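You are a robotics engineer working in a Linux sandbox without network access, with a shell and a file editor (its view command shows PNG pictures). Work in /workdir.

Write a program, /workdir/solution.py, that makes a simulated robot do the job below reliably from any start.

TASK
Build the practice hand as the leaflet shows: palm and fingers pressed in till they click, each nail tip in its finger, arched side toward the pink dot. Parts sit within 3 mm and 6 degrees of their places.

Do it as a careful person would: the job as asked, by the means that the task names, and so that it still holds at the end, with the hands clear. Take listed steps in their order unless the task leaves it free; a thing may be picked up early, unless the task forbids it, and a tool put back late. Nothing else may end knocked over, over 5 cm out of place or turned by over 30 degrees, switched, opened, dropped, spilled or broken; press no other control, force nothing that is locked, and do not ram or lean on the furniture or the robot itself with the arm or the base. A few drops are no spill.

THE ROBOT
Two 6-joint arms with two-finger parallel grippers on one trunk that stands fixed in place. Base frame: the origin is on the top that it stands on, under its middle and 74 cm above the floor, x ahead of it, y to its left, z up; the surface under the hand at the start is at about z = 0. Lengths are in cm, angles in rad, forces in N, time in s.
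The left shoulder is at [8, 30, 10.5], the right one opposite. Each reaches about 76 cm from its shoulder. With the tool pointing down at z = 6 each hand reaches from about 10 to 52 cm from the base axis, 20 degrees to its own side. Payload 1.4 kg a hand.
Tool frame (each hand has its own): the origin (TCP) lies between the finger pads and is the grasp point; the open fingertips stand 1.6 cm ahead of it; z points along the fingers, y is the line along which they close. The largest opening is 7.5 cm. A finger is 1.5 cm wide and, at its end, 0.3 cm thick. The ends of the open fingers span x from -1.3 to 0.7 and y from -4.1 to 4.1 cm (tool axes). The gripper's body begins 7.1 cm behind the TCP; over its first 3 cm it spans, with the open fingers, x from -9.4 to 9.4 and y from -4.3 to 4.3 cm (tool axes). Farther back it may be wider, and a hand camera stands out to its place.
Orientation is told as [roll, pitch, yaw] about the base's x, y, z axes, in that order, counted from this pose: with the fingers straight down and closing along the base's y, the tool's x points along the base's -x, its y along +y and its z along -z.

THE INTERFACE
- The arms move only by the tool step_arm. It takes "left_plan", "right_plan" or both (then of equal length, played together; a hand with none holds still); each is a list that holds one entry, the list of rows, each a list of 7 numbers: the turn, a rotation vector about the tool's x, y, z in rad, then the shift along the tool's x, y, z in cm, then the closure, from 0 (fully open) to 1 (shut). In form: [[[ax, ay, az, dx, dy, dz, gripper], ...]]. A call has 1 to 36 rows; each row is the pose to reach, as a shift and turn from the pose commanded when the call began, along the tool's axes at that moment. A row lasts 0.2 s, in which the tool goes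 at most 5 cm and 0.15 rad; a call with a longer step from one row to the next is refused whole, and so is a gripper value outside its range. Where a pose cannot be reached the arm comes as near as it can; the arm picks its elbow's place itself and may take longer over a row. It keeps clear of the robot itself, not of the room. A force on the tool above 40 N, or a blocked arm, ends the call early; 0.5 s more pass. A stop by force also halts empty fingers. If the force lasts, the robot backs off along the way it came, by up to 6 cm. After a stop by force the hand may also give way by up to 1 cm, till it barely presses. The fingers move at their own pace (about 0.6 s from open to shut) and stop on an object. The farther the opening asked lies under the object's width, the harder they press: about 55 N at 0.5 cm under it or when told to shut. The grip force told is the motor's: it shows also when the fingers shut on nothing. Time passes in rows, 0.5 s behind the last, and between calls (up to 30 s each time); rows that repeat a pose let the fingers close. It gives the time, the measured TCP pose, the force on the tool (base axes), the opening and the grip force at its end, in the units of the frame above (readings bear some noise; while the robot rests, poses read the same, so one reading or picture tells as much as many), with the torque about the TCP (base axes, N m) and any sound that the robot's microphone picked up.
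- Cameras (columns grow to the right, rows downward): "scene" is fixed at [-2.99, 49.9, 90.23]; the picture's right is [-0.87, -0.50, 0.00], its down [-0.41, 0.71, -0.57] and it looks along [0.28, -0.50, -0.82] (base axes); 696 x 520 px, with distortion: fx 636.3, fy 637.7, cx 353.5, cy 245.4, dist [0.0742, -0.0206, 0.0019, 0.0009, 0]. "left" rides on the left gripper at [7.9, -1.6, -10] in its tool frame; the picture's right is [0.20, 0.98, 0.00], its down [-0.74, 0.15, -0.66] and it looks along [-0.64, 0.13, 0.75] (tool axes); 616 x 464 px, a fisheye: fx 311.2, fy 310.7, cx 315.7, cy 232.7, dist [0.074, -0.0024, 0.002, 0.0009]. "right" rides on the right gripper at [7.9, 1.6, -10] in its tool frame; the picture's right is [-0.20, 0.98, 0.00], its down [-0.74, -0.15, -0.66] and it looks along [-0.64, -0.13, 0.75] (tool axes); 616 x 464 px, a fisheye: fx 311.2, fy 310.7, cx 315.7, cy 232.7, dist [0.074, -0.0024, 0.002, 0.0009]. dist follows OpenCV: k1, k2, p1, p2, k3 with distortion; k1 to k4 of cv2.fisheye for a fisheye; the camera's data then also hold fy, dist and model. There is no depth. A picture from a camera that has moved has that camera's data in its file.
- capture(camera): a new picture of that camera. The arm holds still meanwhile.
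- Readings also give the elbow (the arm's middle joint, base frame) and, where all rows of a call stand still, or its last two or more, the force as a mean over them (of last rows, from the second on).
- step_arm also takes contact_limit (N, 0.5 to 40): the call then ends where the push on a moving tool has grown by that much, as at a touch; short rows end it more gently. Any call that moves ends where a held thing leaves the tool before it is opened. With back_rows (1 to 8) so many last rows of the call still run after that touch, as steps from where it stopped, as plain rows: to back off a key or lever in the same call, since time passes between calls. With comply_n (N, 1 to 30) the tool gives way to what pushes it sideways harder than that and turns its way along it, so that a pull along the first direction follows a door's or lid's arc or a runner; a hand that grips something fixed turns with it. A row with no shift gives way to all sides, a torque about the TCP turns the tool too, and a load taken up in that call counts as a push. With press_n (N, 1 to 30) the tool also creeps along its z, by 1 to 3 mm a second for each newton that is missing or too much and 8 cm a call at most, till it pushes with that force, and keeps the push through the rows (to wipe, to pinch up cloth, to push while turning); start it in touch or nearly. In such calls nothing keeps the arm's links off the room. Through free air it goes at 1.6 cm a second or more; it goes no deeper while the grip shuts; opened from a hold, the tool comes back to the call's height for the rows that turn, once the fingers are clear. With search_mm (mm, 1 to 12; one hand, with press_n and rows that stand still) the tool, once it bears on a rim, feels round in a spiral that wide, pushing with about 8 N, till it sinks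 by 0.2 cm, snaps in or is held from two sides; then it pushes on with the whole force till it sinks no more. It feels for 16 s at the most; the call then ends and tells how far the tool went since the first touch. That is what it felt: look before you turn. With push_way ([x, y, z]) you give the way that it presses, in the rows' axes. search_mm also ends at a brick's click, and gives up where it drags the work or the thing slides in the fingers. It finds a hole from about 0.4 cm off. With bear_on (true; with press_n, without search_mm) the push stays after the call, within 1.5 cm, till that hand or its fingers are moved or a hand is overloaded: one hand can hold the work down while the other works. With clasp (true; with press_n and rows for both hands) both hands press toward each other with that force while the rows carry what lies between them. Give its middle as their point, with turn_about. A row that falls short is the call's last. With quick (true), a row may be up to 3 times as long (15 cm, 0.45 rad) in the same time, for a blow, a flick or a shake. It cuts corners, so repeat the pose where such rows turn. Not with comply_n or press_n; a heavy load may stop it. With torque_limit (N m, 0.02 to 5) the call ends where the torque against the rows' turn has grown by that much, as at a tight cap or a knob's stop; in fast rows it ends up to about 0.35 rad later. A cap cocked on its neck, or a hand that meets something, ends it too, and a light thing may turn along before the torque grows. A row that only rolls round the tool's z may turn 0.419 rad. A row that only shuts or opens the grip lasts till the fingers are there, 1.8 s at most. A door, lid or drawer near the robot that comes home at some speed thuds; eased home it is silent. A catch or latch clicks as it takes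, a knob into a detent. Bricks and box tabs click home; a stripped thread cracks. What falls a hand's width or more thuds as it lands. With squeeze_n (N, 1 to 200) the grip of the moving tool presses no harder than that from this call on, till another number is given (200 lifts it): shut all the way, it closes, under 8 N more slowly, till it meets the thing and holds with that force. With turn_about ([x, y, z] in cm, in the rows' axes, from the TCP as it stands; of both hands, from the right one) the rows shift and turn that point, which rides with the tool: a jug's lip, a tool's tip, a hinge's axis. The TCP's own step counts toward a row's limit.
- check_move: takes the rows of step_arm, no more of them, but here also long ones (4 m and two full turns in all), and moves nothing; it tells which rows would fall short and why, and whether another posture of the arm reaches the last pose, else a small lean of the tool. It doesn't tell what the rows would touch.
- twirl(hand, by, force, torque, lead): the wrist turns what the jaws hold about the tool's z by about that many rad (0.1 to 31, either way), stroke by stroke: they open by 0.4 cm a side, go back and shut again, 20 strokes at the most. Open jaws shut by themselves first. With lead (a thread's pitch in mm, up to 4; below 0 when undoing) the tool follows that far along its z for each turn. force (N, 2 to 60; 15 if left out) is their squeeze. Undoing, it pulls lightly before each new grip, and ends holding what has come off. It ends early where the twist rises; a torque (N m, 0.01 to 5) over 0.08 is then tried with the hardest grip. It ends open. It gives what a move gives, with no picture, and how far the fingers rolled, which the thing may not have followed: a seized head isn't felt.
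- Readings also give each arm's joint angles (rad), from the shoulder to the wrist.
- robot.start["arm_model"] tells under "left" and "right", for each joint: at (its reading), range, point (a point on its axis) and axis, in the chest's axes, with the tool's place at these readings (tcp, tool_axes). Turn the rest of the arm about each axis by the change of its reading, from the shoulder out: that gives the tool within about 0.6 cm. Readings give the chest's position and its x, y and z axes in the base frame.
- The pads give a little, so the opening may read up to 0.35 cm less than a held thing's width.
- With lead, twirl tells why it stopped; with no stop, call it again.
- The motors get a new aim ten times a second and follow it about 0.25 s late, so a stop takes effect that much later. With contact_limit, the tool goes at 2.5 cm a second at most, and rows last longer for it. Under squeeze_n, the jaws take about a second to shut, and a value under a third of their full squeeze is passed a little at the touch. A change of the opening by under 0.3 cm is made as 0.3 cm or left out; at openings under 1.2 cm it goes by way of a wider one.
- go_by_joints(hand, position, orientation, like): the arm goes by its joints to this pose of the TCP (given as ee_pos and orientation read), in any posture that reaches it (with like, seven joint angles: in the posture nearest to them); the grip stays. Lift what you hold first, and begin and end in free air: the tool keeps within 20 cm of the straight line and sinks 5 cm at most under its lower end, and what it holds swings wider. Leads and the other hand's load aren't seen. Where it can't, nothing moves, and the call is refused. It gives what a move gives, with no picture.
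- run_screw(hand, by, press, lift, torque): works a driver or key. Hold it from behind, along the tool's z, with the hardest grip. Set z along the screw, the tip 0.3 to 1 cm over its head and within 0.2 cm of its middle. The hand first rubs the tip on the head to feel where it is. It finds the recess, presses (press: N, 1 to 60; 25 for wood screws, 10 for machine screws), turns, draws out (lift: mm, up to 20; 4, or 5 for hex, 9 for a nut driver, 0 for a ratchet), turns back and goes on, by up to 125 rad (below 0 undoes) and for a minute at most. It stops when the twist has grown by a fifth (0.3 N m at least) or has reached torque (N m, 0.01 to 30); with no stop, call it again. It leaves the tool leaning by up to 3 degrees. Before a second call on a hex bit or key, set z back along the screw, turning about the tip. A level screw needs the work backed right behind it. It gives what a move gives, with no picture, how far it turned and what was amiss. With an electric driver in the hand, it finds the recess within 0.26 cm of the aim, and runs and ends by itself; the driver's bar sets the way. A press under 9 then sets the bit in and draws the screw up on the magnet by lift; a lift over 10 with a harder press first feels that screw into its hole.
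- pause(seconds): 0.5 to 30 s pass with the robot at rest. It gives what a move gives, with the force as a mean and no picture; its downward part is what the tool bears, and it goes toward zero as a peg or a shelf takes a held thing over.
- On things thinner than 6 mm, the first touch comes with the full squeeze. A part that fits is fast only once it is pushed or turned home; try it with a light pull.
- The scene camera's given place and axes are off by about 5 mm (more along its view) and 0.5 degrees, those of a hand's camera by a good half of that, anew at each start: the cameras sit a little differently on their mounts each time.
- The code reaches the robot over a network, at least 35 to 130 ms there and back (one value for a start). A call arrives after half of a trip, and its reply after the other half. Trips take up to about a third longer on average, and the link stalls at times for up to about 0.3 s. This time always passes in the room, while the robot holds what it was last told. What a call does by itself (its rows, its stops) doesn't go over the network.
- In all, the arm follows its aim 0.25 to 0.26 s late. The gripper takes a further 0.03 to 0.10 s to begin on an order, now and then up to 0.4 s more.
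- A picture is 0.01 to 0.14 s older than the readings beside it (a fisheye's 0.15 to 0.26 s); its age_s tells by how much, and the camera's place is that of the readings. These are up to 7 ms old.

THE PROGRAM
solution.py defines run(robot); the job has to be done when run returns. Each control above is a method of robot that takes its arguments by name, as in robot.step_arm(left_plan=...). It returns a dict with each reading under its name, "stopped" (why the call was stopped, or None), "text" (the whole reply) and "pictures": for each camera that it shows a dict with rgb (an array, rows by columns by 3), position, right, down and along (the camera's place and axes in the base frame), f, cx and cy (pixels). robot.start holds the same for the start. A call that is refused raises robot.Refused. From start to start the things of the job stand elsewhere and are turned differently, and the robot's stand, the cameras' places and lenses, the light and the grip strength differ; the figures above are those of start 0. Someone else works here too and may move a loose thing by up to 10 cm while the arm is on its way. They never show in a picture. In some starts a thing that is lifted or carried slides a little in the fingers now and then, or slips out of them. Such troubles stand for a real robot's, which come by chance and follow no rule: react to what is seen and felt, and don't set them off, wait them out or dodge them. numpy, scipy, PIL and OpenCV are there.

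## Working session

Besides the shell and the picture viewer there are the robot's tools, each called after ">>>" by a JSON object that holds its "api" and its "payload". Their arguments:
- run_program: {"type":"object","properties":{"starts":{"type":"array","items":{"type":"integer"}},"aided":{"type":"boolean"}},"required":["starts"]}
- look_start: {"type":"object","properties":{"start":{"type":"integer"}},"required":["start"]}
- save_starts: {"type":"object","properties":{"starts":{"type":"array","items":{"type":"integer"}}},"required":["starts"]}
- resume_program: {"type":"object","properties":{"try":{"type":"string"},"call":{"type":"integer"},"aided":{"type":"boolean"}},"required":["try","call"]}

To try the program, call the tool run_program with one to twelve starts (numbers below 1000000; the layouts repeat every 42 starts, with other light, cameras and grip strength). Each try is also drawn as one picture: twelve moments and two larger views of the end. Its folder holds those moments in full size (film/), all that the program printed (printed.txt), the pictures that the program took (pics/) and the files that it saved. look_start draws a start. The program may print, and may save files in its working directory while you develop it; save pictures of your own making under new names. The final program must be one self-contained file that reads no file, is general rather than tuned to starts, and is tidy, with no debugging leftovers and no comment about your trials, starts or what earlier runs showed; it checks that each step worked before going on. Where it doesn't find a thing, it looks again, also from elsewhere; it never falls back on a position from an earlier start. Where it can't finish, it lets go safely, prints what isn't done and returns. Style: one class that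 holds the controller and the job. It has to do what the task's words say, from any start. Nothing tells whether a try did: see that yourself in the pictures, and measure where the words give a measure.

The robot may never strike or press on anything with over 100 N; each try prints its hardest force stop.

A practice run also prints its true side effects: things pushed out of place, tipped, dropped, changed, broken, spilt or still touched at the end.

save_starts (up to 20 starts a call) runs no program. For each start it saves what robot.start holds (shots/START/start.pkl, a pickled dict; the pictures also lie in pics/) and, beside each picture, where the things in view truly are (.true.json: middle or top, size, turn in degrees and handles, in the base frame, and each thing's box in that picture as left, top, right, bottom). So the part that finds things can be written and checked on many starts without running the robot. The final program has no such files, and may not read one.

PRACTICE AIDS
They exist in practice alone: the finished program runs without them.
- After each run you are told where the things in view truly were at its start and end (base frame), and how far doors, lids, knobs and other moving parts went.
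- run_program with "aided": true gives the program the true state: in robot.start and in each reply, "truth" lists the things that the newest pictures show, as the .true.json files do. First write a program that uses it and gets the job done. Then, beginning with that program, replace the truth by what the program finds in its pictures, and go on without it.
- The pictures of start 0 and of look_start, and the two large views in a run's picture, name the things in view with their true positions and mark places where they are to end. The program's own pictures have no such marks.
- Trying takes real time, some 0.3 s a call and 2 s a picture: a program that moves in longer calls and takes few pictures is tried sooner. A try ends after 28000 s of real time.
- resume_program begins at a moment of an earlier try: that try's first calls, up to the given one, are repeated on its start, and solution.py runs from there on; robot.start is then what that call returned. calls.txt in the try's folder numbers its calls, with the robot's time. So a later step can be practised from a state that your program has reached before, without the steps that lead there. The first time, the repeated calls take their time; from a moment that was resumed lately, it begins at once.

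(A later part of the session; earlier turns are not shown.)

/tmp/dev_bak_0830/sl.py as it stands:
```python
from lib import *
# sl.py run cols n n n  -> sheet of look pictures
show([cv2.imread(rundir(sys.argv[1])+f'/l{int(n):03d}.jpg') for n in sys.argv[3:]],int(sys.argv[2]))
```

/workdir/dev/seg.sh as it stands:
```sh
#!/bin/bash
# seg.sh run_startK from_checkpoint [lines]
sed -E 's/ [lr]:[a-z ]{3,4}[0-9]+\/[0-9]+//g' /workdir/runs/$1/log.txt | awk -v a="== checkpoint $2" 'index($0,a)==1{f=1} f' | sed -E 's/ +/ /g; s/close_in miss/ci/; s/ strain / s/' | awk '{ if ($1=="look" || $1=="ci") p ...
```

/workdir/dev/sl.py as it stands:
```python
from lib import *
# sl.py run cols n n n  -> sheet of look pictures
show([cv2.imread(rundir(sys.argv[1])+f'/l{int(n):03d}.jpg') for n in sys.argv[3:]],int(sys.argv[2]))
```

```bash
cd /workdir/dev; W=200 ./seg.sh 050_start244 "short finger" 124 | tail -24; echo ......; W=200 ./seg.sh 050_start244 "blue nail" 125 | grep -v "^ search.*red n-" | cut -c1-200 | tail -95
```

```text
 search 192 red n-1.3/45,1.3/45
red nail: the red nail wasn't found
== checkpoint red nail: call 927 t=2071
 TRUE red nail 50,109,-144/-22/90 stand [36.0, 15.0] -90.0
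 search 193 tip r+2.1/71,2.1/71
 look 194 tip ra q0.79 try8 s2; look 195 tip ra q0.83 try0 s9; way 233 104
pick purple nail right 1.9 tool z [-0.819 0. -0.574] y [ 0. -1. 0.]
 look 196 tip ra q0.81 try0 s7; way 129 80
 ci 2.2 [ 0.18 -0.783 -0.451]; ci 0 [-0.04 0.331 0.701]; grasp width 0.23 0.32
 look 197 tip ra q0.80 try0 s3; look 198 tip ra q0.80 tryj0.00 s1; look 199 tip ra q0.44 tryj0.50 s12; jam [224. 145.]
held 1.7 False
 look 200 purple q0.74 try0 s9; look 201 purple q0.74 try0 s14; peck 0 miss ( -0.8 2.4 -4.5|-0.3 -0.2 0.0) off ( -0.9 -0.5 -0.3|-0.3 -0.4 -0.1)
 look 202 purple q0.75 try0 s9; peck 1 miss ( -0.3 0.3 -0.9|-0.0 -0.2 -0.1) off ( -0.6 -2.0 2.7| 0.2 0.1 -0.1)
 look 203 purple q0.70 try0 s6; peck 2 miss ( 0.0 -0.7 -0.6|-0.2 0.1 0.0) off ( 0.1 0.4 -7.0|-0.3 0.0 -0.1)
 look 204 purple q0.71 try0 s8; down ( -0.2 0.5 1.7| 0.0 0.3 -0.1)
 look 205 purple q0.79 try0 s9; released ( -0.2 -0.1 -0.3|-1.0 -0.2 0.5) []
 push left 0.6 [-0. 0.866 -0.5 ] [-1. 0. 0.]
 look 206 purple q0.74 try0 s10; ci 2.2 [-1.237 0.237 -0.497]; ci 0 [0.582 0.766 0.377]; tamp 0.3 [-1.805 0.9 -1.866]
 tamp -0.15 [1.345 1.943 1.829]
 tamp -0.15 [0.506 0.436 1.663]
 look 207 purple q0.76 try0 s10; released ( -0.2 0.3 0.0|-0.6 -0.1 0.8) []
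== checkpoint purple nail: call 999 t=2212
 TRUE purple nail 0,0,1/0/0 stand [36.0, 15.0] -90.0
pick yellow nail left 4.2 tool z [ 0. 0.643 -0.766] y [-1. 0. 0.]
......
 search 264 
 search 265 
 search 266 
 search 267 
 search 268 
 search 269 
 search 270 red n+2.2/71,2.1/73
red nail: the red nail wasn't found
 search 272 tip r+2.5/80,2.5/80
 look 273 tip ra q0.84 try0 s0; look 274 tip ra q0.84 try0 s0; way 199 190
 lean 0.06 0.15
 search 275 tip r+2.5/81,2.5/81
 look 276 tip ra q0.83 try0 s2; look 277 tip ra q0.84 try0 s5; way 168 162
 lean 0.07 0.16
 search 278 
 search 279 
 search 280 
 search 281 
 search 282 
 search 283 red n+1.9/67,1.9/67
red nail: the red nail wasn't found
 search 285 
 search 286 stand-1.3/44,1.3/44
 search 287 
 search 288 
 search 289 
 search 290 
 search 291 
 search 292 
 search 293 
 search 294 
 search 295 
 search 296 
 search 297 
 search 298 
 search 299 
 search 300 
 search 301 
 search 302 stand-0.6/9,0.6/8
 ! 1371 step_arm None {'heard': 'thud'}
 search 303 
 search 304 
 search 305 
 search 306 
 search 307 
 search 308 
 search 309 
 search 310 
 search 311 
 search 312 
 search 313 
 search 314 
 search 315 
 search 316 
 search 317 
 search 318 
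 search 319 stand+1.9/76,1.9/76
 search 320 stand+2.0/74,2.0/74
 look 321 stand q0.75 try0 s8; search 322 tip r+2.6/83,2.6/83
 look 323 tip ra q0.84 try0 s0; look 324 tip ra q0.84 try0 s2; way 204 201
 lean 0.03 0.05
 search 325 tip r+2.5/81,2.5/81
 look 326 tip ra q0.84 try0 s0; look 327 tip ra q0.84 try0 s2; way 203 195
 lean 0.08 0.34
 search 328 red n+2.0/66,2.0/64
 search 329 red n+1.7/59,1.6/59
 look 330 red na q0.65 try8a s2; arch [0.68 0.66 0.47 0.48] -> [ 0. -0.02 -0.21 -0.2 ]
pick red nail left 21.5 tool z [ 0.208 -0.978 0. ] y [ 0. 0. -1.]
 look 331 red na q0.67 try8a s13; arch [0.74 0.74 0.59 0.59] -> [ 0. -0.02 -0.35 -0.34]
 ci 2.2 [-0.374 -1.042 -0.208]; ci 0 [ 2.009 -0.444 -0.503]; ci 0 [-1.536 0.255 -0.119]; grasp width 3.42 3.52
 look 332 red na q0.62 try8 s5; arch [0.62 0.62 0.51 0.51] -> [ 0. -0.02 -0.47 -0.46]
held inf 19.4
 look 333 red na q0.63 try8 s0; arch [0.67 0.67 0.54 0.54] -> [ 0. -0.02 -0.6 -0.59]
 look 334 red na q0.67 try0 s2; arch [0.67 0.6 0.53 0.46] -> [ 0. -0.1 -0.74 -0.8 ]
 ci 2.2 [ 1.13 -0.235 -0.252]; ci 0 [-1.238 0.264 0.304]; grasp width 1.08 1.2
 look 335 red na q0.64 try3 s3; arch [0.63 0.57 0.47 0.35] -> [ 0. -0.16 -0.9 -1.09]
held inf 14.8
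 look 336 red na q0.63 try0 s0; arch [0.64 0.47 0.38 0.41] -> [ 0. -0.33 -1.16 -1.31]
 look 337 red na q0.62 try8a s1; arch [0.59 0.55 0.47 0.44] -> [ 0. -0.38 -1.28 -1.47]
 ci 2.2 [1.658 2.339 0.336]; ci 0 [ 4.944 1.585 -0.225]; ci 0 [-1.598 0.702 0.949]; grasp width 0.21 0.32
 look 338 red na q0.72 try0 s5; arch [0.73 0.66 0.7 0.65] -> [ 0. -0.45 -1.32 -1.55]
held inf 11.3
 look 339 red na q0.76 try0 s3; arch [0.74 0.74 0.75 0.75] -> [ 0. -0.45 -1.31 -1.54]
 ci 2.2 [ 0.086 -2.349 0.36 ]; ci 0 [ 2.306 1.521 -0.625]; ci 0 [-2.309 -1.159 1.13 ]; ci 0 [ 1.511 -1.03 -1.458]; ci 0 [-0.463 1.308 0.666]; grasp width 0.25 0.32
 look 340 red na q0.76 try0 s3; arch [0.76 0.76 0.73 0.73] -> [ 0. -0.45 -1.33 -1.56]
held inf 7.4
 look 341 red na q0.76 try0 s4; arch [0.81 0.69 0.68 0.6 ] -> [ 0. -0.57 -1.46 -1.77]
 ci 2.2 [-1.361 0.15 1.507]; ci 0 [ 2.017 -0.132 1.531]; ci 0 [-1.547 0.032 -1.178]; grasp width 0.93 1.0
 look 342 red na q0.78 try0 s2; arch [0.78 0.66 0.69 0.61] -> [ 0. -0.69 -1.56 -1.94]
held 1.9 False
 look 343 red na q0.74 try50 s38; arch [0.73 0.65 0.57 0.51] -> [ 0. -0.77 -1.71 -2.16]
 look 344 red na q0.69 try8 s25; peck 0 miss ( 2.1 -0.8 -0.1|-0.3 -0.2 0.0) off ( 2.2 -3.2 4.0|-0.5 -0.5 -0.7)
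 look 345 red na q0.67 try8 s31; peck 1 miss ( 1.1 -1.0 -0.5|-0.7 0.1 -0.1) off ( 0.5 0.2 -7.2|-0.7 0.4 -0.2)
 look 346 red na q0.69 try8a s15; down ( 0.3 0.4 0.1| 0.4 0.8 -1.0)
 look 347 red na q0.67 try8 s18; released ( 0.1 0.1 -0.3|-1.1 0.1 -1.3) []
```

```bash
cd /workdir/dev; sed -n '/def confirm/,/def calibrate_arm/p' old049/p57_find.py; W=200 ./seg.sh 050_start248 "red nail" 150 | awk '/^ search [0-9]+ *$/{n++; next} {if(n)print " ("n" empty searches)"; n=0; print}' | head -110
```

```text
    def confirm(self, pic, part):
        """Whether a picture shows a part, and the rack that it may stand in, where they are thought to be."""
        if not self.is_found(part):
            return False
        family = self.family(part)
        if part.parent is None:
            return self.recognise([pic], part, family, SLIGHT)
        self.check_way(pic, part.parent)
        return self.recognise([pic], part.parent, family, SLIGHT) and self.recognise([pic], part, family, SLIGHT, [JARRED] * 12)

    def locate(self, part):
        """Makes sure of a part's place from near by, and hunts for it if it isn't there."""
        for attempt in range(6):
            root = part.parent or part
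            if not self.is_found(root):
                self.hunt([root], root.last)
            if not self.is_found(root):
                break
            root.last = self.where(root)[:3, 3]
            T, by_its_end = self.where(part), part is root and bool(part.kind.tamps)
            points = np.vstack([app(self.where(thing), thing.kind.balls[:, :3]) for thing in [part] + self.family(part) * (part is not root)])
            pic = self.look_at(points, (16 - 3 * by_its_end, 24 + 3 * attempt), (0.6, 1.4) if part is root else (0.35, 0.8),
                               self.family(part), lambda ways: by_its_end * (2 * abs(ways @ T[:3, 2]) - 0.3 * ways @ T[:3, 2]))
            if pic is None:
                continue
            if part is root or not self.confirm(pic, part):
                twins = [t for t in self.things.values() if t.parent is None and t is not root and t.kind.slot is not None]
                self.search(pic, [root] + twins * (root.kind.slot is not None and not root.fell), root.last)
                if not self.confirm(pic, part):
                    if attempt >= 2 and part is not root and self.is_found(part):
                        self.lose(part)
                    continue
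            root.sure = True
            return self.check_roll(part)
        if part.T is None and part.name in RACKED:  # the next try looks in its rack once more
            rack, T = RACKED[part.name]
            self.put(part, self.things[rack], T, IN_SEAT)
            part.parent.sure = False
        raise Trouble(f"the {part.name} wasn't found", 5)

    def calibrate_arm(self, arm):
== checkpoint red nail: call 645 t=1338
 TRUE red nail 0,0,1/0/0 stand [26.0, 0.0] -90.0
pick purple nail right 14.6 tool z [ 0. -0.174 -0.985] y [-1. 0. 0.]
 look 142 tip ra q0.84 try0 s3; way 195 124
 lean 0.60 0.62
 ci 2.2 [-0.584 0.31 0.788]; ci 0 [-0.273 0.139 0.001]; grasp width 0.93 1.0
 look 143 tip ra q0.84 try0 s7; look 144 tip ra q0.77 tryj0.00 s30; look 145 tip ra q0.84 tryj0.57 s4; jam [366. 416.]
purple nail: the purple nail jams in its rack
 search 146 tip r+2.4/82,2.4/82
 look 147 tip ra q0.84 try0 s1; look 148 tip ra q0.84 try0 s3; way 259 180
pick purple nail right 15.3 tool z [ 0. -0.643 -0.766] y [-1. 0. 0.]
 look 149 tip ra q0.76 try0 s9; way 165 118
 lean 0.45 0.44
 ci 2.2 [-0.75 0.184 0.184]; ci 0 [-0.572 -0.37 0.418]; grasp width 0.0 1.0
purple nail: the jaws didn't close on the purple nail
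 search 150 tip r+2.0/75,2.0/75
 look 151 tip ra q0.80 try0 s5; look 152 tip ra q0.84 try0 s10; way 215 146
pick purple nail right 17.3 tool z [ 0. -0.342 -0.94 ] y [-1. 0. 0.]
 look 153 tip ra q0.83 try0 s7; way 157 139
 lean 0.52 0.54
 ci 2.2 [-1.144 0.663 0.652]; ci 0 [0.714 0.028 0.214]; grasp width 0.89 1.0
 look 154 tip ra q0.81 try0 s3; ! 703 step_arm None {'right hand out of reach, approached as far as the arm can': "row 1 (row 1: the arm would meet the robot's body; short by 0.4 cm and 0.0 rad)"}
purple nail: the right arm didn't get all the way
held inf 7.8
 look 155 purple q0.07 try11 s0 ; look 156 purple q0.47 try8 s5; ci 2.2 [-1.741 -2.346 -0.283]; ci 0 [ 1.413 1.208 -7.728];purple nail: the jaws don't get to the purple nail
held inf 7.8
 look 157 purple q0.05 try11 s0; look 158 purple q0.45 try8 s5; ci 2.2 [0.494 0.751 0.021]; ci 0 [-0.954 -0.151 -7.598];purple nail: the jaws don't get to the purple nail
held inf 7.8
 look 159 purple q0.07 try11 s0; look 160 purple q0.41 try8a s2;purple nail: the purple nail isn't where it was
held inf 7.8
 look 161 purple q0.07 try11 s0; look 162 purple q0.49 try8 s4; ci 2.2 [-0.693 -0.533 -0.942]; ci 0 [ 0.712 -0.335 -8.548];purple nail: the jaws don't get to the purple nail
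held inf 7.8
 look 163 purple q0.18 try11 s0 ; look 164 purple q0.41 try8 s3;purple nail: the purple nail isn't where it was
held inf 7.8
 look 165 purple q0.09 try11 s0; look 166 purple q0.44 try8 s5;purple nail: the purple nail isn't where it was
held inf 7.8
 look 167 purple q0.09 try11 s0 ; look 168 purple q0.47 try8 s3; ci 2.2 [-0.642 1.222 0.389]; ci 0 [ 0.143 0.246 -8.892];purple nail: the jaws don't get to the purple nail
held inf 7.8
 look 169 purple q0.21 try11 s0 ; look 170 purple q0.48 try8 s6; ci 2.2 [-0.434 -3.246 0.28 ]; ci 2.2 [0.102 0.823 0.961]; ci 0 [ 0.892 -0.103 -8.695];purple nail: the jaws don't get to the purple nai
held inf 7.8
 look 171 purple q0.24 try11 s1 ; look 172 purple q0.46 try8 s5; ci 2.2 [ 0.106 -1.215 -0.035]; ci 0 [-0.733 1.879 0.525]; ci 0 [ 1.969 1.81 -1.38 ]; ci 0 [ 0.106 1.751 -1.245]; ci 0 [0.228 1.184 2.24
purple nail: the jaws didn't close on the purple nail
held inf 7.8
 look 173 purple q0.22 try11 s0 ; look 174 purple q0.51 try8a s5; ci 2.2 [-2.345 1.05 0.637]; ci 0 [-0.07 0.193 -0.462]; grasp width 0.94 0.32
purple nail: the jaws didn't close on the purple nail
held inf 7.8
 look 175 purple q0.12 try11 s0 ; look 176 purple q0.41 try8 s4;purple nail: the purple nail isn't where it was
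held inf 7.8
 look 177 purple q0.16 try11 s1 ; look 178 purple q0.45 try8 s4; ci 2.2 [-1.959 0.538 1.2 ]; ci 0 [-0.372 0.887 -0.371]; grasp width 0.75 0.32
purple nail: the jaws didn't close on the purple nail
held inf 7.8
 look 179 purple q0.02 try11 s0 ; look 180 purple q0.09 try8 s0;purple nail: the purple nail isn't where it was
held inf 7.8
 look 181 purple q0.29 try11 s0 ; look 182 purple q0.48 try8a s4; ci 2.2 [-0.133 1.847 2.32 ]; ci 0 [ 0.142 -0.58 -0.823]; grasp width 0.63 0.32
 look 183 purple q0.63 try44 s6;held inf 3.8
 look 184 purple q0.65 try0 s8; ci 2.2 [-0.762 -0.319 0.738]; ci 0 [ 0.83 0.142 -0.425]; grasp width 0.2 0.32
 look 185 purple q0.70 try0 s2;held 1.1 False
 look 186 purple q0.69 try8n s33; look 187 purple q0.72 try0 s14; peck 0 miss ( -0.3 0.3 0.2|-0.1 -0.0 0.2) off ( -0.2 -1.7 3.9| 0.2 -0.4 -0.4)
 look 188 purple q0.70 try8 s7; peck 1 miss ( 1.3 -2.5 -0.4|-0.6 -0.3 -0.1) off ( 0.8 -1.2 -6.9|-0.5 0.3 -0.2)
 look 189 purple q0.71 try8 s10; down ( 0.7 -1.5 2.2|-1.1 0.9 -0.5)
 look 190 purple q0.73 try0 s20; released ( 0.9 -1.1 0.8|-0.4 1.9 -0.8) []
 push right 0.8 [-0.198 0.643 -0.74 ] [ 0.966 0. -0.259]
 look 191 purple q0.68 try1 s11; ci 2.2 [-0.214 0.914 0.056]; ci 0 [ 0.729 -0.544 -1.504]; tamp 0.3 [-0.788 -2.572 0.684]
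 tamp -0.15 [ 2.092 -0.675 2.503]
 tamp -0.15 [ 1.416 -0.453 2.718]
 look 192 purple q0.67 try8 s28; released ( 0.7 -1.6 0.1|-1.1 0.5 3.3) []
== checkpoint purple nail: call 939 t=1956
 TRUE purple nail 0,0,1/-180/0 stand [26.0, 0.0] -90.0
pick yellow nail left 1.1 tool z [ 0.574 0. -0.819] y [0. 1. 0.]
 look 193 tip ra q0.01 try8a s0;yellow nail: the yellow nail isn't where it was
 (1 empty searches)
 search 195 tip r-1.4/35,1.4/35 finge+2.4/100,2.1/72
 search 196 tip r-1.0/18,0.9/18 finge+2.4/100,1.3/42
 search 197 finge+2.4/100
 search 198 tip r-0.9/16,0.9/14 finge+2.4/100,1.9/63
 search 199 finge+2.4/100
 search 200 tip r-1.6/37,1.6/37 finge+2.4/100,2.2/76
 search 201 finge+2.4/100
 search 202 finge+2.4/100
 search 203 finge+2.4/100
 search 204 finge+2.4/100
 search 205 finge+2.4/100
 search 206 tip r-1.0/19,1.0/15 finge+2.4/100,2.2/70
 search 207 tip r-2.0/73,1.3/44 finge+2.4/100,0.7/13
 search 208 tip r-1.3/35,1.3/35 finge+2.4/100,2.1/83
 search 209 tip r-1.7/53,1.7/54 finge+2.4/100,2.1/68
 search 210 tip r-1.9/67,1.9/67 finge+2.4/100,1.0/29
 search 211 tip r-0.6/1,0.6/0 finge+2.4/100,2.0/77
 search 212 finge+2.4/100
 search 213 finge+2.4/100
 search 214 finge+2.4/100
 search 215 finge+2.4/100
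 search 216 finge+2.4/100
 search 217 tip r-1.5/46,1.5/43 finge+2.4/100,1.6/61
 search 218 tip r-0.6/7,0.5/4 finge+2.4/100
 search 219 tip r-1.1/15,1.0/9 finge+2.4/100,2.2/75
 search 220 tip r-0.8/15,0.7/11 finge+2.4/100
 search 221 finge+2.4/100
 search 222 tip r-0.9/6,0.9/4 finge+2.4/100,2.1/71
 search 223 finge+2.4/100
 search 224 finge+2.4/100
 search 225 finge+2.4/100
 search 226 finge+2.4/100
 search 227 finge+2.4/100
 search 228 tip r-1.5/46,1.5/46 finge+2.4/100,1.6/49
 search 229 finge+2.4/100
 search 230 tip r-0.6/8,0.4/1 finge+2.4/100
 search 231 tip r-1.0/22,0.9/20 finge+2.4/100,2.1/67
 search 232 finge+2.4/100
 search 233 tip r-0.9/7,0.9/7 finge+2.4/100,2.2/77
```

```bash
cd /workdir/dev; python sl.py 050_start244 3 177 178 180 181 183 184 191 192 285 >/dev/null; python -c "
import cv2; a=cv2.imread('/workdir/out/a.png'); print(a.shape); cv2.imwrite('/workdir/out/a.png',cv2.resize(a,None,fx=0.8,fy=0.8,interpolation=cv2.INTER_AREA))"
```

```text
(1392, 1848, 3)
```

View /workdir/out/a.png

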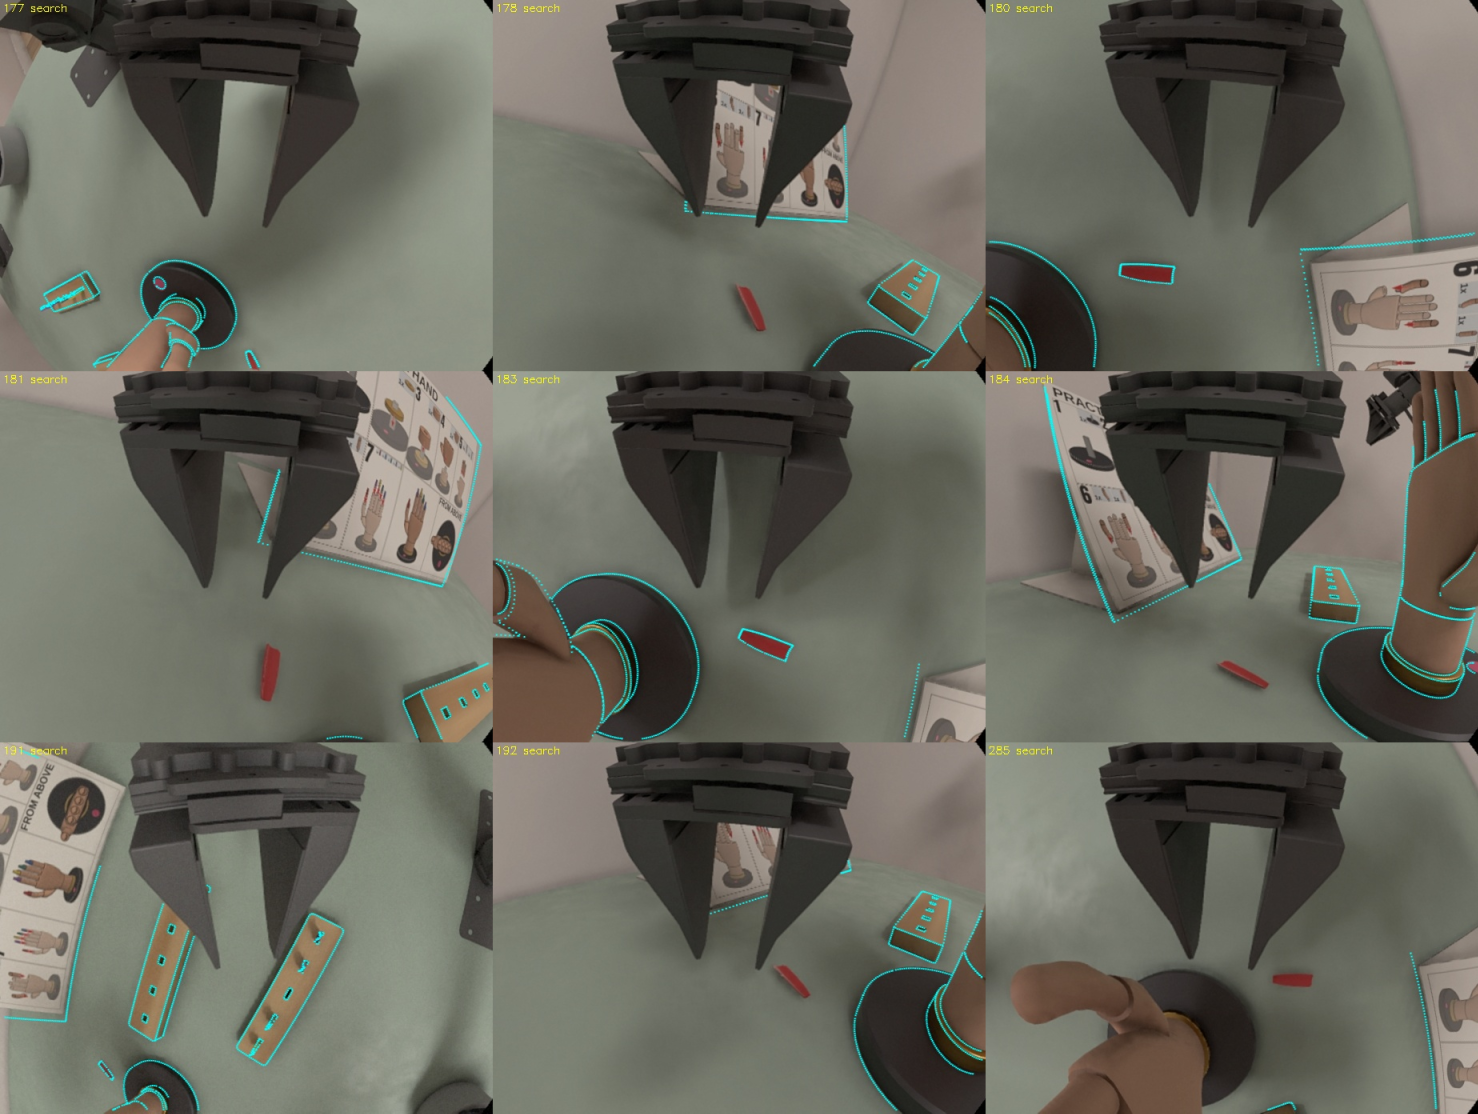

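```bash
cd /workdir/dev; cat p25_parts.py p35_search.py
```

```text
# ---------------------------------------------------------------- the parts
# A part's frame is the one it has in the built hand: z up from where it bears on the part below, -y
# toward the pink dot, the thumb at -x.

X, Y, Z = np.eye(3)
JAW_CORNERS = np.array([[0.69, 0, 1.46], [-0.59, 0, 1.46], [-2.93, 0, -1.19]])
DISC_TOP, POST_TOP, PEG, NAIL_BED, SLOT_Y, SLOT_DEPTH = 1.38, 7.5, 1.2, 1.4, -0.315, 0.9
HOVER = 0.5
NAIL_TONES = {"yellow": YELLOW, "teal": TEAL, "red": RED, "blue": BLUE, "purple": PURPLE}


def grips(point, down, closings, tilts, width, play, pad=0.85, reach=None, cost=0.0, squeeze=200, flat=False):
    """Ways to hold a part.

    The jaws come along `down`, tilted about their closing line, and take the point `pad` ahead of the
    TCP. With `reach`, they go just that far beyond the point. They are opened by `play` more than `width`.
    For a `flat` thing their tips are set on what it lies on.
    """
    found, middle = [], np.array([0.05, 0, pad])
    for closing in closings:
        for tilt in np.radians(tilts):
            R = np.c_[np.cross(closing, down), closing, down] @ ry(tilt)
            ahead = ((JAW_CORNERS - middle) @ R.T @ down).max()
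            if reach is None or ahead < 1.35:
                at = point - R @ middle + (0 if reach is None else reach - ahead) * down
                found.append(SimpleNamespace(T=pose(R, at), width=width, opening=min(width + play, FULL_OPENING),
                                             point=np.array(point, float), cost=cost, squeeze=squeeze, flat=flat))
    return found


def pushes(face, edges, yaws):
    """Ways to bring shut jaws just over the origin of `face`, with a level edge of theirs that runs about along its y."""
    found = []
    for yaw in np.radians(yaws):
        for R, contact in edges:
            R = rz(yaw) @ DOWN @ R
            found.append(SimpleNamespace(T=face @ pose(R, HOVER * Z - R @ contact), width=0.0, opening=0.0,
                                         face=face, cost=3 * np.cos(yaw) ** 2, flat=False))
    return found


def tip_edges(most):
    return [(rx(tilt), (0.05, 0.27 * np.sign(tilt), 1.46)) for tilt in np.radians(range(-most, most + 1, 10))]


def kind(mesh, prisms, tone=GREY, holds=(), rests=(np.eye(4),), turns=(np.eye(4),), top=(0, 0, 0)):
    """A shape with the ways to hold it, the ways it can lie on the table and the turns that leave it alike."""
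    on_top = holds and pushes(shift(*top), tip_edges(50) + [(ry(0.848), (-1.2, 0, 0.77))], range(0, 360, 15))
    return SimpleNamespace(mesh=mesh, prisms=prisms, balls=filled(prisms), tone=tone, holds=holds, rests=rests,
                           turns=turns, pushes=on_top, tamps=(), slot=None, rolls=False)


def stand_kind():
    disc = loft([oval(r, r, z, count=64) for r, z in ((6.2, 0), (6.2, 1.2), (6.05, 1.35))], GREY, np.pi)
    post = loft([rect(0.8, 0.5, 1.2), rect(0.8, 0.5, POST_TOP - 0.2), rect(0.6, 0.3, POST_TOP)], GREY, np.pi)
    return kind(join(disc, post, patch(oval(0.82, 0.82, 1.37, 0, -4.42), PINK)),
                [prism((6.2, 6.2, 0.68), (0, 0, 0.68), 6.2), prism((0.8, 0.5, 3.1), (0, 0, 4.4))])


def leaflet_kind():
    lean = rx(-0.47)
    return kind(moved(loft([rect(21, 0.1, 0), rect(21, 0.1, 29.7)], GREY), pose(lean)),
                [prism((21, 2, 14), lean @ [0, 1.8, 16], 0, lean), prism((21, 2, 2), (0, 2, 2)),
                 prism((21, 4, 12), (0, 16, 12))])


def rack_kind(a, b, top, hole, places):
    holes = [patch(rect(*hole, top + 0.01, x), WOOD) for x in places]
    return kind(join(loft([rounded(a, b, 0.4, 0), rounded(a, b, 0.4, top)], WOOD), *holes),
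                [prism((a, b, top / 2), (0, 0, top / 2), 0.4)], WOOD)


def ring_kind(a, b, height, tone):
    mesh = join(loft([oval(a, b, 0, count=40), oval(a, b, height, count=40)], tone),
                patch(rect(0.84, 0.54, height + 0.01), tone), patch(rect(0.84, 0.54, -0.01), tone, False))
    over = pose(rx(np.pi), (0, 0, height))
    holds = grips(0.3 * height * Z, -Z, (Y, -Y), range(-45, 46, 15), 2 * b, 2.0, reach=0.08)
    holds += grips(0.3 * height * Z, -Z, (X, -X), range(-45, 46, 15), 2 * a, 2.0, reach=0.08, cost=0.8)
    holds += [SimpleNamespace(**dict(vars(hold), T=over @ hold.T, point=app(over, hold.point))) for hold in holds]
    rests = [np.eye(4)]
    if height > 2:
        rests.append(pose(rx(np.pi / 2), (0, 0, b)))
        for side in (Y, -Y):
            holds += grips(height / 2 * Z + 1.2 * side, -side, (Z, -Z), (-30, 0, 30), height, 2.0, cost=1.0)
    return kind(mesh, [prism((a, b, height / 2), (0, 0, height / 2), b)], tone, holds, rests,
                [turned @ pose(rz(yaw)) for turned in (np.eye(4), over) for yaw in (0, np.pi)], (1.9, 0, height))


def palm_kind():
    body = ((0, 2.8, 2, 2), (0.8, 2.99, 1.935, 2.13), (1.8, 3.53, 1.845, 2.4), (3, 3.98, 1.78, 2.62),
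            (4.2, 4.29, 1.675, 2.95), (5.5, 4.43, 1.58, 3.2), (6.8, 4.52, 1.465, 3.63), (8, 4.385, 1.105, 4))
    stub = ((0.55, -2.33, 0.6, 0.75), (1.3, -3.26, 1.41, 1.36), (2, -4.315, 1.36, 1.5), (2.7, -5.225, 1.385, 1.4),
            (3.4, -5.66, 1.3, 1.29), (4.2, -6, 1.125, 1.115))
    mesh = join(loft([oval(a, b, z, power=power) for z, a, b, power in body], SKIN),
                loft([oval(a, b, z, x, count=20) for z, x, a, b in stub], SKIN, 1.0),
                *[patch(rect(0.477, 0.374, z + 0.01, x), SKIN) for x, z in ((-6, 4.2), (-3.3, 8), (-1.1, 8), (1.1, 8), (3.3, 8))],
                patch(rect(0.826, 0.526, -0.01), SKIN, False))
    prisms = [prism((3.2, 1.9, 1), (0, 0, 1), 1.8), prism((4.2, 1.75, 1.5), (0, 0, 3.5), 1.4),
              prism((4.5, 1.5, 1.5), (0, 0, 6.5), 0.9), prism((1, 1.4, 1.6), (-4.5, 0, 2.2), 0.9, ry(-0.9)),
              prism((1.2, 1.2, 0.6), (-5.9, 0, 3.6), 1.2)]
    holds = grips((0, 0, 6.2), -Z, (Y, -Y), range(-60, 61, 15), 3.0, 2.4, pad=0.3)
    holds += grips((0, 0, 1.0), Z, (Y, -Y), range(-45, 46, 15), 3.9, 2.4, pad=0.3, cost=0.5)
    inward, _, across = ry(0.25).T  # lying flat, it is taken between its top and the underside of the thumb's stub
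    for tilt in range(-90, 91, 10):
        holds += grips((-4.364, 0, 4.79), inward, (across, -across), [tilt], 6.85, 1.0, 0.4, 0.7, 1.2 * np.cos(np.radians(tilt)))
    rests = [pose(rx(side * 1.655), (0, 0, 2.02)) for side in (1, -1)] + [np.eye(4), pose(rx(np.pi), (0, 0, 8))]
    return kind(mesh, prisms, SKIN, holds, rests, top=(0, 0, 8))


def digit_kind(length, lean=0.0):
    """A finger; the thumb's tip stands `lean` to the side of its peg."""
    ledge = length - NAIL_BED

    def bow(z):
        return lean * np.sin(np.pi / 2 * min(z / (0.8 * ledge), 1))

    levels = ((0, 0.8), (0.017, 0.925), (0.22, 0.868), (0.44, 0.888), (0.555, 0.928), (0.68, 0.876), (0.85, 0.895), (1, 0.875))
    rings = [oval(r, r, share * ledge, bow(share * ledge), count=24) for share, r in levels]
    for z, r in ((0.01, 0.875), (0.42, 0.885), (0.77, 0.838), (1.09, 0.672), (1.3, 0.415), (1.4, 0.15)):
        rings.append(np.maximum(oval(r, r, ledge + z, lean, count=24), [-9, -0.115, 0]))
    peg = loft([rect(0.33, 0.24, -PEG), rect(0.45, 0.358, 0.13 - PEG), rect(0.45, 0.358, 0)], GREY, np.pi)
    mesh = join(loft(rings, SKIN, 0.95), peg, patch(rect(0.635, 0.19, ledge + 0.02, lean, SLOT_Y), SKIN))
    prisms = [prism((0.45, 0.36, 0.6), (0, 0, -0.6)), prism((0.9, 0.9, 1), (bow(1), 0, 1), 0.9),
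              prism((0.9, 0.9, ledge / 2 - 1), (lean, 0, ledge / 2 + 1), 0.9),
              prism((0.7, 0.45, 0.6), (lean, 0.35, ledge + 0.6), 0.4)]
    around = rz(np.radians(range(0, 360, 15)))[:, :, 1]
    holds = []
    for pad, cost in ((0.5, 0.0), (1.0, 0.3)):
        holds += grips((lean, 0, ledge - 0.9), -Z, around, range(-90, 91, 15), 1.8, 1.5, pad, cost=cost)
    bent = ry(np.arctan(bow(1.5) - bow(0.5)))
    holds += grips((bow(1), 0, 1), bent @ Z, around @ bent.T, (-90, -75, -60, -45, 45, 60, 75, 90), 1.8, 1.5, 1.0, cost=0.8)
    for closing, width in ((X, 0.9), (Y, 0.72)):
        holds += grips((0, 0, -0.75), Z, (closing, -closing), range(-90, 46, 15), width, 1.8, 1.05, reach=0.45)
    rolls = (0.18, np.pi - 0.18, np.pi / 2) if lean else (np.pi,)
    rests = [pose(rx(np.pi / 2 - (0.062 if lean else 0)) @ rz(roll), (0, 0, 0.92)) for roll in rolls]
    digit = kind(mesh, prisms, SKIN, holds, rests, top=(lean, 0.1, length))
    digit.slot, digit.rolls = shift(lean, SLOT_Y, ledge - SLOT_DEPTH), not lean
    return digit


def nail_kind(tone):
    u = np.linspace(-1, 1, 7)
    rings = [np.vstack([np.c_[half * u, arch * u * u - 0.16, z + 0 * u], np.c_[half * u, arch * u * u - 0.14, z + 0 * u][::-1]])
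             for z, half, arch in ((0, 0.595, 0.3), (1.6, 0.585, 0.3), (2.3, 0.54, 0.3), (2.9, 0.465, 0.28), (3.52, 0.36, 0.23))]
    holds = []
    for tilts, blind in ((range(-90, 1, 5), 0), (range(10, 61, 5), 3.5)):  # tilted so, the camera sees the nail end on
        holds += grips((0, 0, 3.0), -Z, (Y, -Y), tilts, 0.32, 1.3, reach=0.55, cost=blind, squeeze=15)
        holds += grips((0, 0.1, 2.9), -Z, (X, -X), tilts[::2], 1.0, 0.9, reach=0.55, cost=3.0 + blind, squeeze=8)
    holds += grips((0, 0, 0.5), Z, (Y, -Y), range(-60, 46, 15), 0.32, 1.3, reach=0.55, cost=1.0, squeeze=15)
    for side in (1, -1):  # lying flat, it is taken by its ends, and passed back by way of a hold on its middle
        holds += grips((0, 0, 1.76), side * Y, (Z, -Z), (-12, 0, 12), 3.52, 1.0, reach=0.08, cost=1.0, squeeze=15, flat=True)
        holds += grips((0, 0, 1.35), side * Y, (X, -X), (-30, -20), 1.2, 0.9, reach=0.35, cost=1.0, squeeze=8)
        holds += grips((0, 0, 1.45), side * X, (Y, -Y), (-30, -20), 0.32, 1.3, reach=0.5, cost=1.0, squeeze=15)
    nail = kind(loft(rings, tone, 1.0), [prism((0.6, 0.16, 1.75), (0, 0, 1.75))], tone, holds,
                [pose(rx(side * np.pi / 2), (0, 0, 0.16)) for side in (1, -1)], top=(0, 0, 3.52))
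    nail.prisms = [prism((0.6, 0.35, 1.75), (0, 0, 1.75))]  # too thick to pass between the balls of shut jaws
    nail.tamps = pushes(pose(np.c_[-Z, X, -Y], (0, -0.16, 1.75)), tip_edges(60), np.r_[45:136:15, 225:316:15])
    return nail


MEDIUM = digit_kind(7.1)
KINDS = {"stand": stand_kind(), "leaflet": leaflet_kind(),
         "finger rack": rack_kind(10.8, 2.4, 1.8, (0.52, 0.42), np.arange(-2, 3) * 4.2),
         "tip rack": rack_kind(8.8, 2.0, 1.33, (0.66, 0.22), np.arange(-2, 3) * 3.4),
         "cuff": ring_kind(3.18, 2.38, 1.0, GOLD), "wrist piece": ring_kind(2.82, 2.01, 3.0, SKIN), "palm": palm_kind(),
         "index finger": MEDIUM, "middle finger": digit_kind(8.2), "ring finger": MEDIUM,
         "thumb": digit_kind(5.6, -1.1), "short finger": digit_kind(5.6),
         **{colour + " nail": nail_kind(tone) for colour, tone in NAIL_TONES.items()}}


def seat(base, T, depth, clicks=False, aside=-Y, lean=0.0):
    """Where a part goes on its base, how far it slides in, and from which side it is brought there.

    Where a wall behind guides it in, its foot is aimed `lean` into that wall.
    """
    return SimpleNamespace(base=base, T=T, depth=depth, clicks=clicks, aside=aside, lean=lean)


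def post_seat(z, clicks=False):
    return seat("stand", shift(0, 0, DISC_TOP + z), POST_TOP - DISC_TOP - z, clicks)


# The leaflet's steps; within a step the order is free.
STEPS = [{"cuff": post_seat(0)}, {"wrist piece": post_seat(1)}, {"palm": post_seat(4, True)},
         {name + " finger": seat("palm", shift(x, 0, 8), PEG, True, X)
          for name, x in (("index", -3.3), ("middle", -1.1), ("ring", 1.1))},
         {"thumb": seat("palm", shift(-6, 0, 4.2), PEG, True),
          "short finger": seat("palm", shift(3.3, 0, 8), PEG, True, X)},
         {colour + " nail": seat(digit, KINDS[digit].slot, SLOT_DEPTH, lean=0.12)
          for colour, digit in (("red", "thumb"), ("purple", "index finger"), ("yellow", "middle finger"),
                                ("teal", "ring finger"), ("blue", "short finger"))}]
SEATS = {name: place for step in STEPS for name, place in step.items()}
RACKED = {**{name + " finger": ("finger rack", shift(x, 0, 1.8)) for name, x in (("index", -4.2), ("ring", 4.2), ("middle", 8.4))},
          **{colour + " nail": ("tip rack", shift(3.4 * (k - 2), 0, 0.42)) for k, colour in enumerate(NAIL_TONES)}}
SUPPORTS = ("stand", "finger rack", "tip rack")
IN_SEAT = [0.04, 0.04, 0.02, 0.02, 0.02, 0.03]


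# ---------------------------------------------------------------- searching pictures
# A picture is laid flat on the table, and the shadow that a shape would cast from the camera is slid over it.

CELL = 1 / 3
TABLE_X, TABLE_Y = np.arange(-2, 76, CELL), np.arange(-51, 58, CELL)


def greenness(rgb):
    red, yellow = np.moveaxis(chroma(rgb), -1, 0)
    return np.clip((-red - 0.035) / 0.05, 0, 1) * (abs(yellow) < 0.25)


def evidence(rgb, tone):
    """Up to 1 where colours speak for a thing of a tone, and -1 where they show the bare table."""
    green = greenness(rgb)
    if tone == GREY:
        return np.clip((90 - rgb.mean(-1)) / 20, 0, 1) * (norm(chroma(rgb)) < 0.25) * (1 - green) - green
    nearest = norm(chroma(rgb)[..., None, :] - TONES).argmin(-1) == tone
    like = likeness(rgb, tone) * (0.6 + 0.4 * nearest)
    return like - green * (1 - like)


def cloud(mesh, tone):
    """Points all over the faces of a mesh that have a tone."""
    rng, faces = np.random.default_rng(0), mesh.corners[mesh.faces[np.unique(mesh.sides[mesh.tones == tone])]]
    areas = norm(np.cross(faces[:, 1] - faces[:, 0], faces[:, 2] - faces[:, 0])) / 2
    k = rng.choice(len(faces), int(22 * areas.sum()), p=areas / areas.sum())
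    return np.einsum("ni,nij->nj", rng.dirichlet([1, 1, 1], len(k)), faces[k])


def shadow_score(signs, points, eye, seed, reach):
    """Slides the shadow of points, set about a cell, over a map of evidence: the best score and cell."""
    points = points + [TABLE_X[seed[0]], TABLE_Y[seed[1]], 0]
    flat = eye[:2] + (points[:, :2] - eye[:2]) * eye[2] / np.maximum(eye[2] - points[:, 2:], 3)
    cells = np.rint((flat - [TABLE_X[0], TABLE_Y[0]]) / CELL).astype(int)
    low, size = cells.min(0) - 4, np.ptp(cells, axis=0) + 9
    shadow = np.zeros(size, np.float32)
    shadow[tuple((cells - low).T)] = 1
    shadow = cv2.morphologyEx(shadow, cv2.MORPH_CLOSE, np.ones((3, 3)))
    band = cv2.dilate(shadow, np.ones((7, 7))) - cv2.dilate(shadow, np.ones((3, 3)))
    shadow = cv2.blur(shadow, (3, 3)) * shadow
    window = cv2.warpAffine(signs, np.c_[np.eye(2), reach - low[::-1]], (size[::-1] + 2 * reach).tolist())
    scores = (cv2.matchTemplate(window, shadow, cv2.TM_CCORR) / shadow.sum()
              - 0.7 * cv2.matchTemplate(np.maximum(window, 0), band, cv2.TM_CCORR) / band.sum())
    return scores.max(), seed + np.unravel_index(scores.argmax(), scores.shape) - reach


def candidates(signs, kind, eye):
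    """Scores and poses at which a thing may lie, by a map of evidence."""
    points = cloud(kind.mesh, kind.tone)
    middle, size = points.mean(0), np.ptp(points, axis=0).max()
    mass = cv2.GaussianBlur(np.maximum(signs, 0), (0, 0), size / 5 / CELL)
    least, yaws, found = 0.15 * len(points) / 22 / size ** 2, np.radians(range(0, 360, 10)), []
    for _ in range(7):
        seed = np.array(np.unravel_index(mass.argmax(), mass.shape))
        if mass.max() < least:
            break
        cv2.circle(mass, seed[::-1].tolist(), int(0.6 * size / CELL), 0, -1)
        for rest in kind.rests:
            poses = pose(rz(yaws)) @ shift(*-app(rest, middle)[:2], 0) @ rest
            tried = [shadow_score(signs, app(T, points), eye, seed, int((2 + 0.3 * size) / CELL)) for T in poses]
            scores = np.array([score for score, _ in tried])
            peaks = np.flatnonzero(scores >= np.max([np.roll(scores, k) for k in range(-4, 5)], 0))
            found += [(scores[k], shift(*(tried[k][1] * CELL + [TABLE_X[0], TABLE_Y[0]]), 0) @ poses[k]) for k in peaks]
            if scores.max() < 0.2:
                break
    best = max([score for score, _ in found], default=0)
    return sorted([find for find in found if find[0] > max(0.35, best - 0.2)], key=lambda find: -find[0])[:32]
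```

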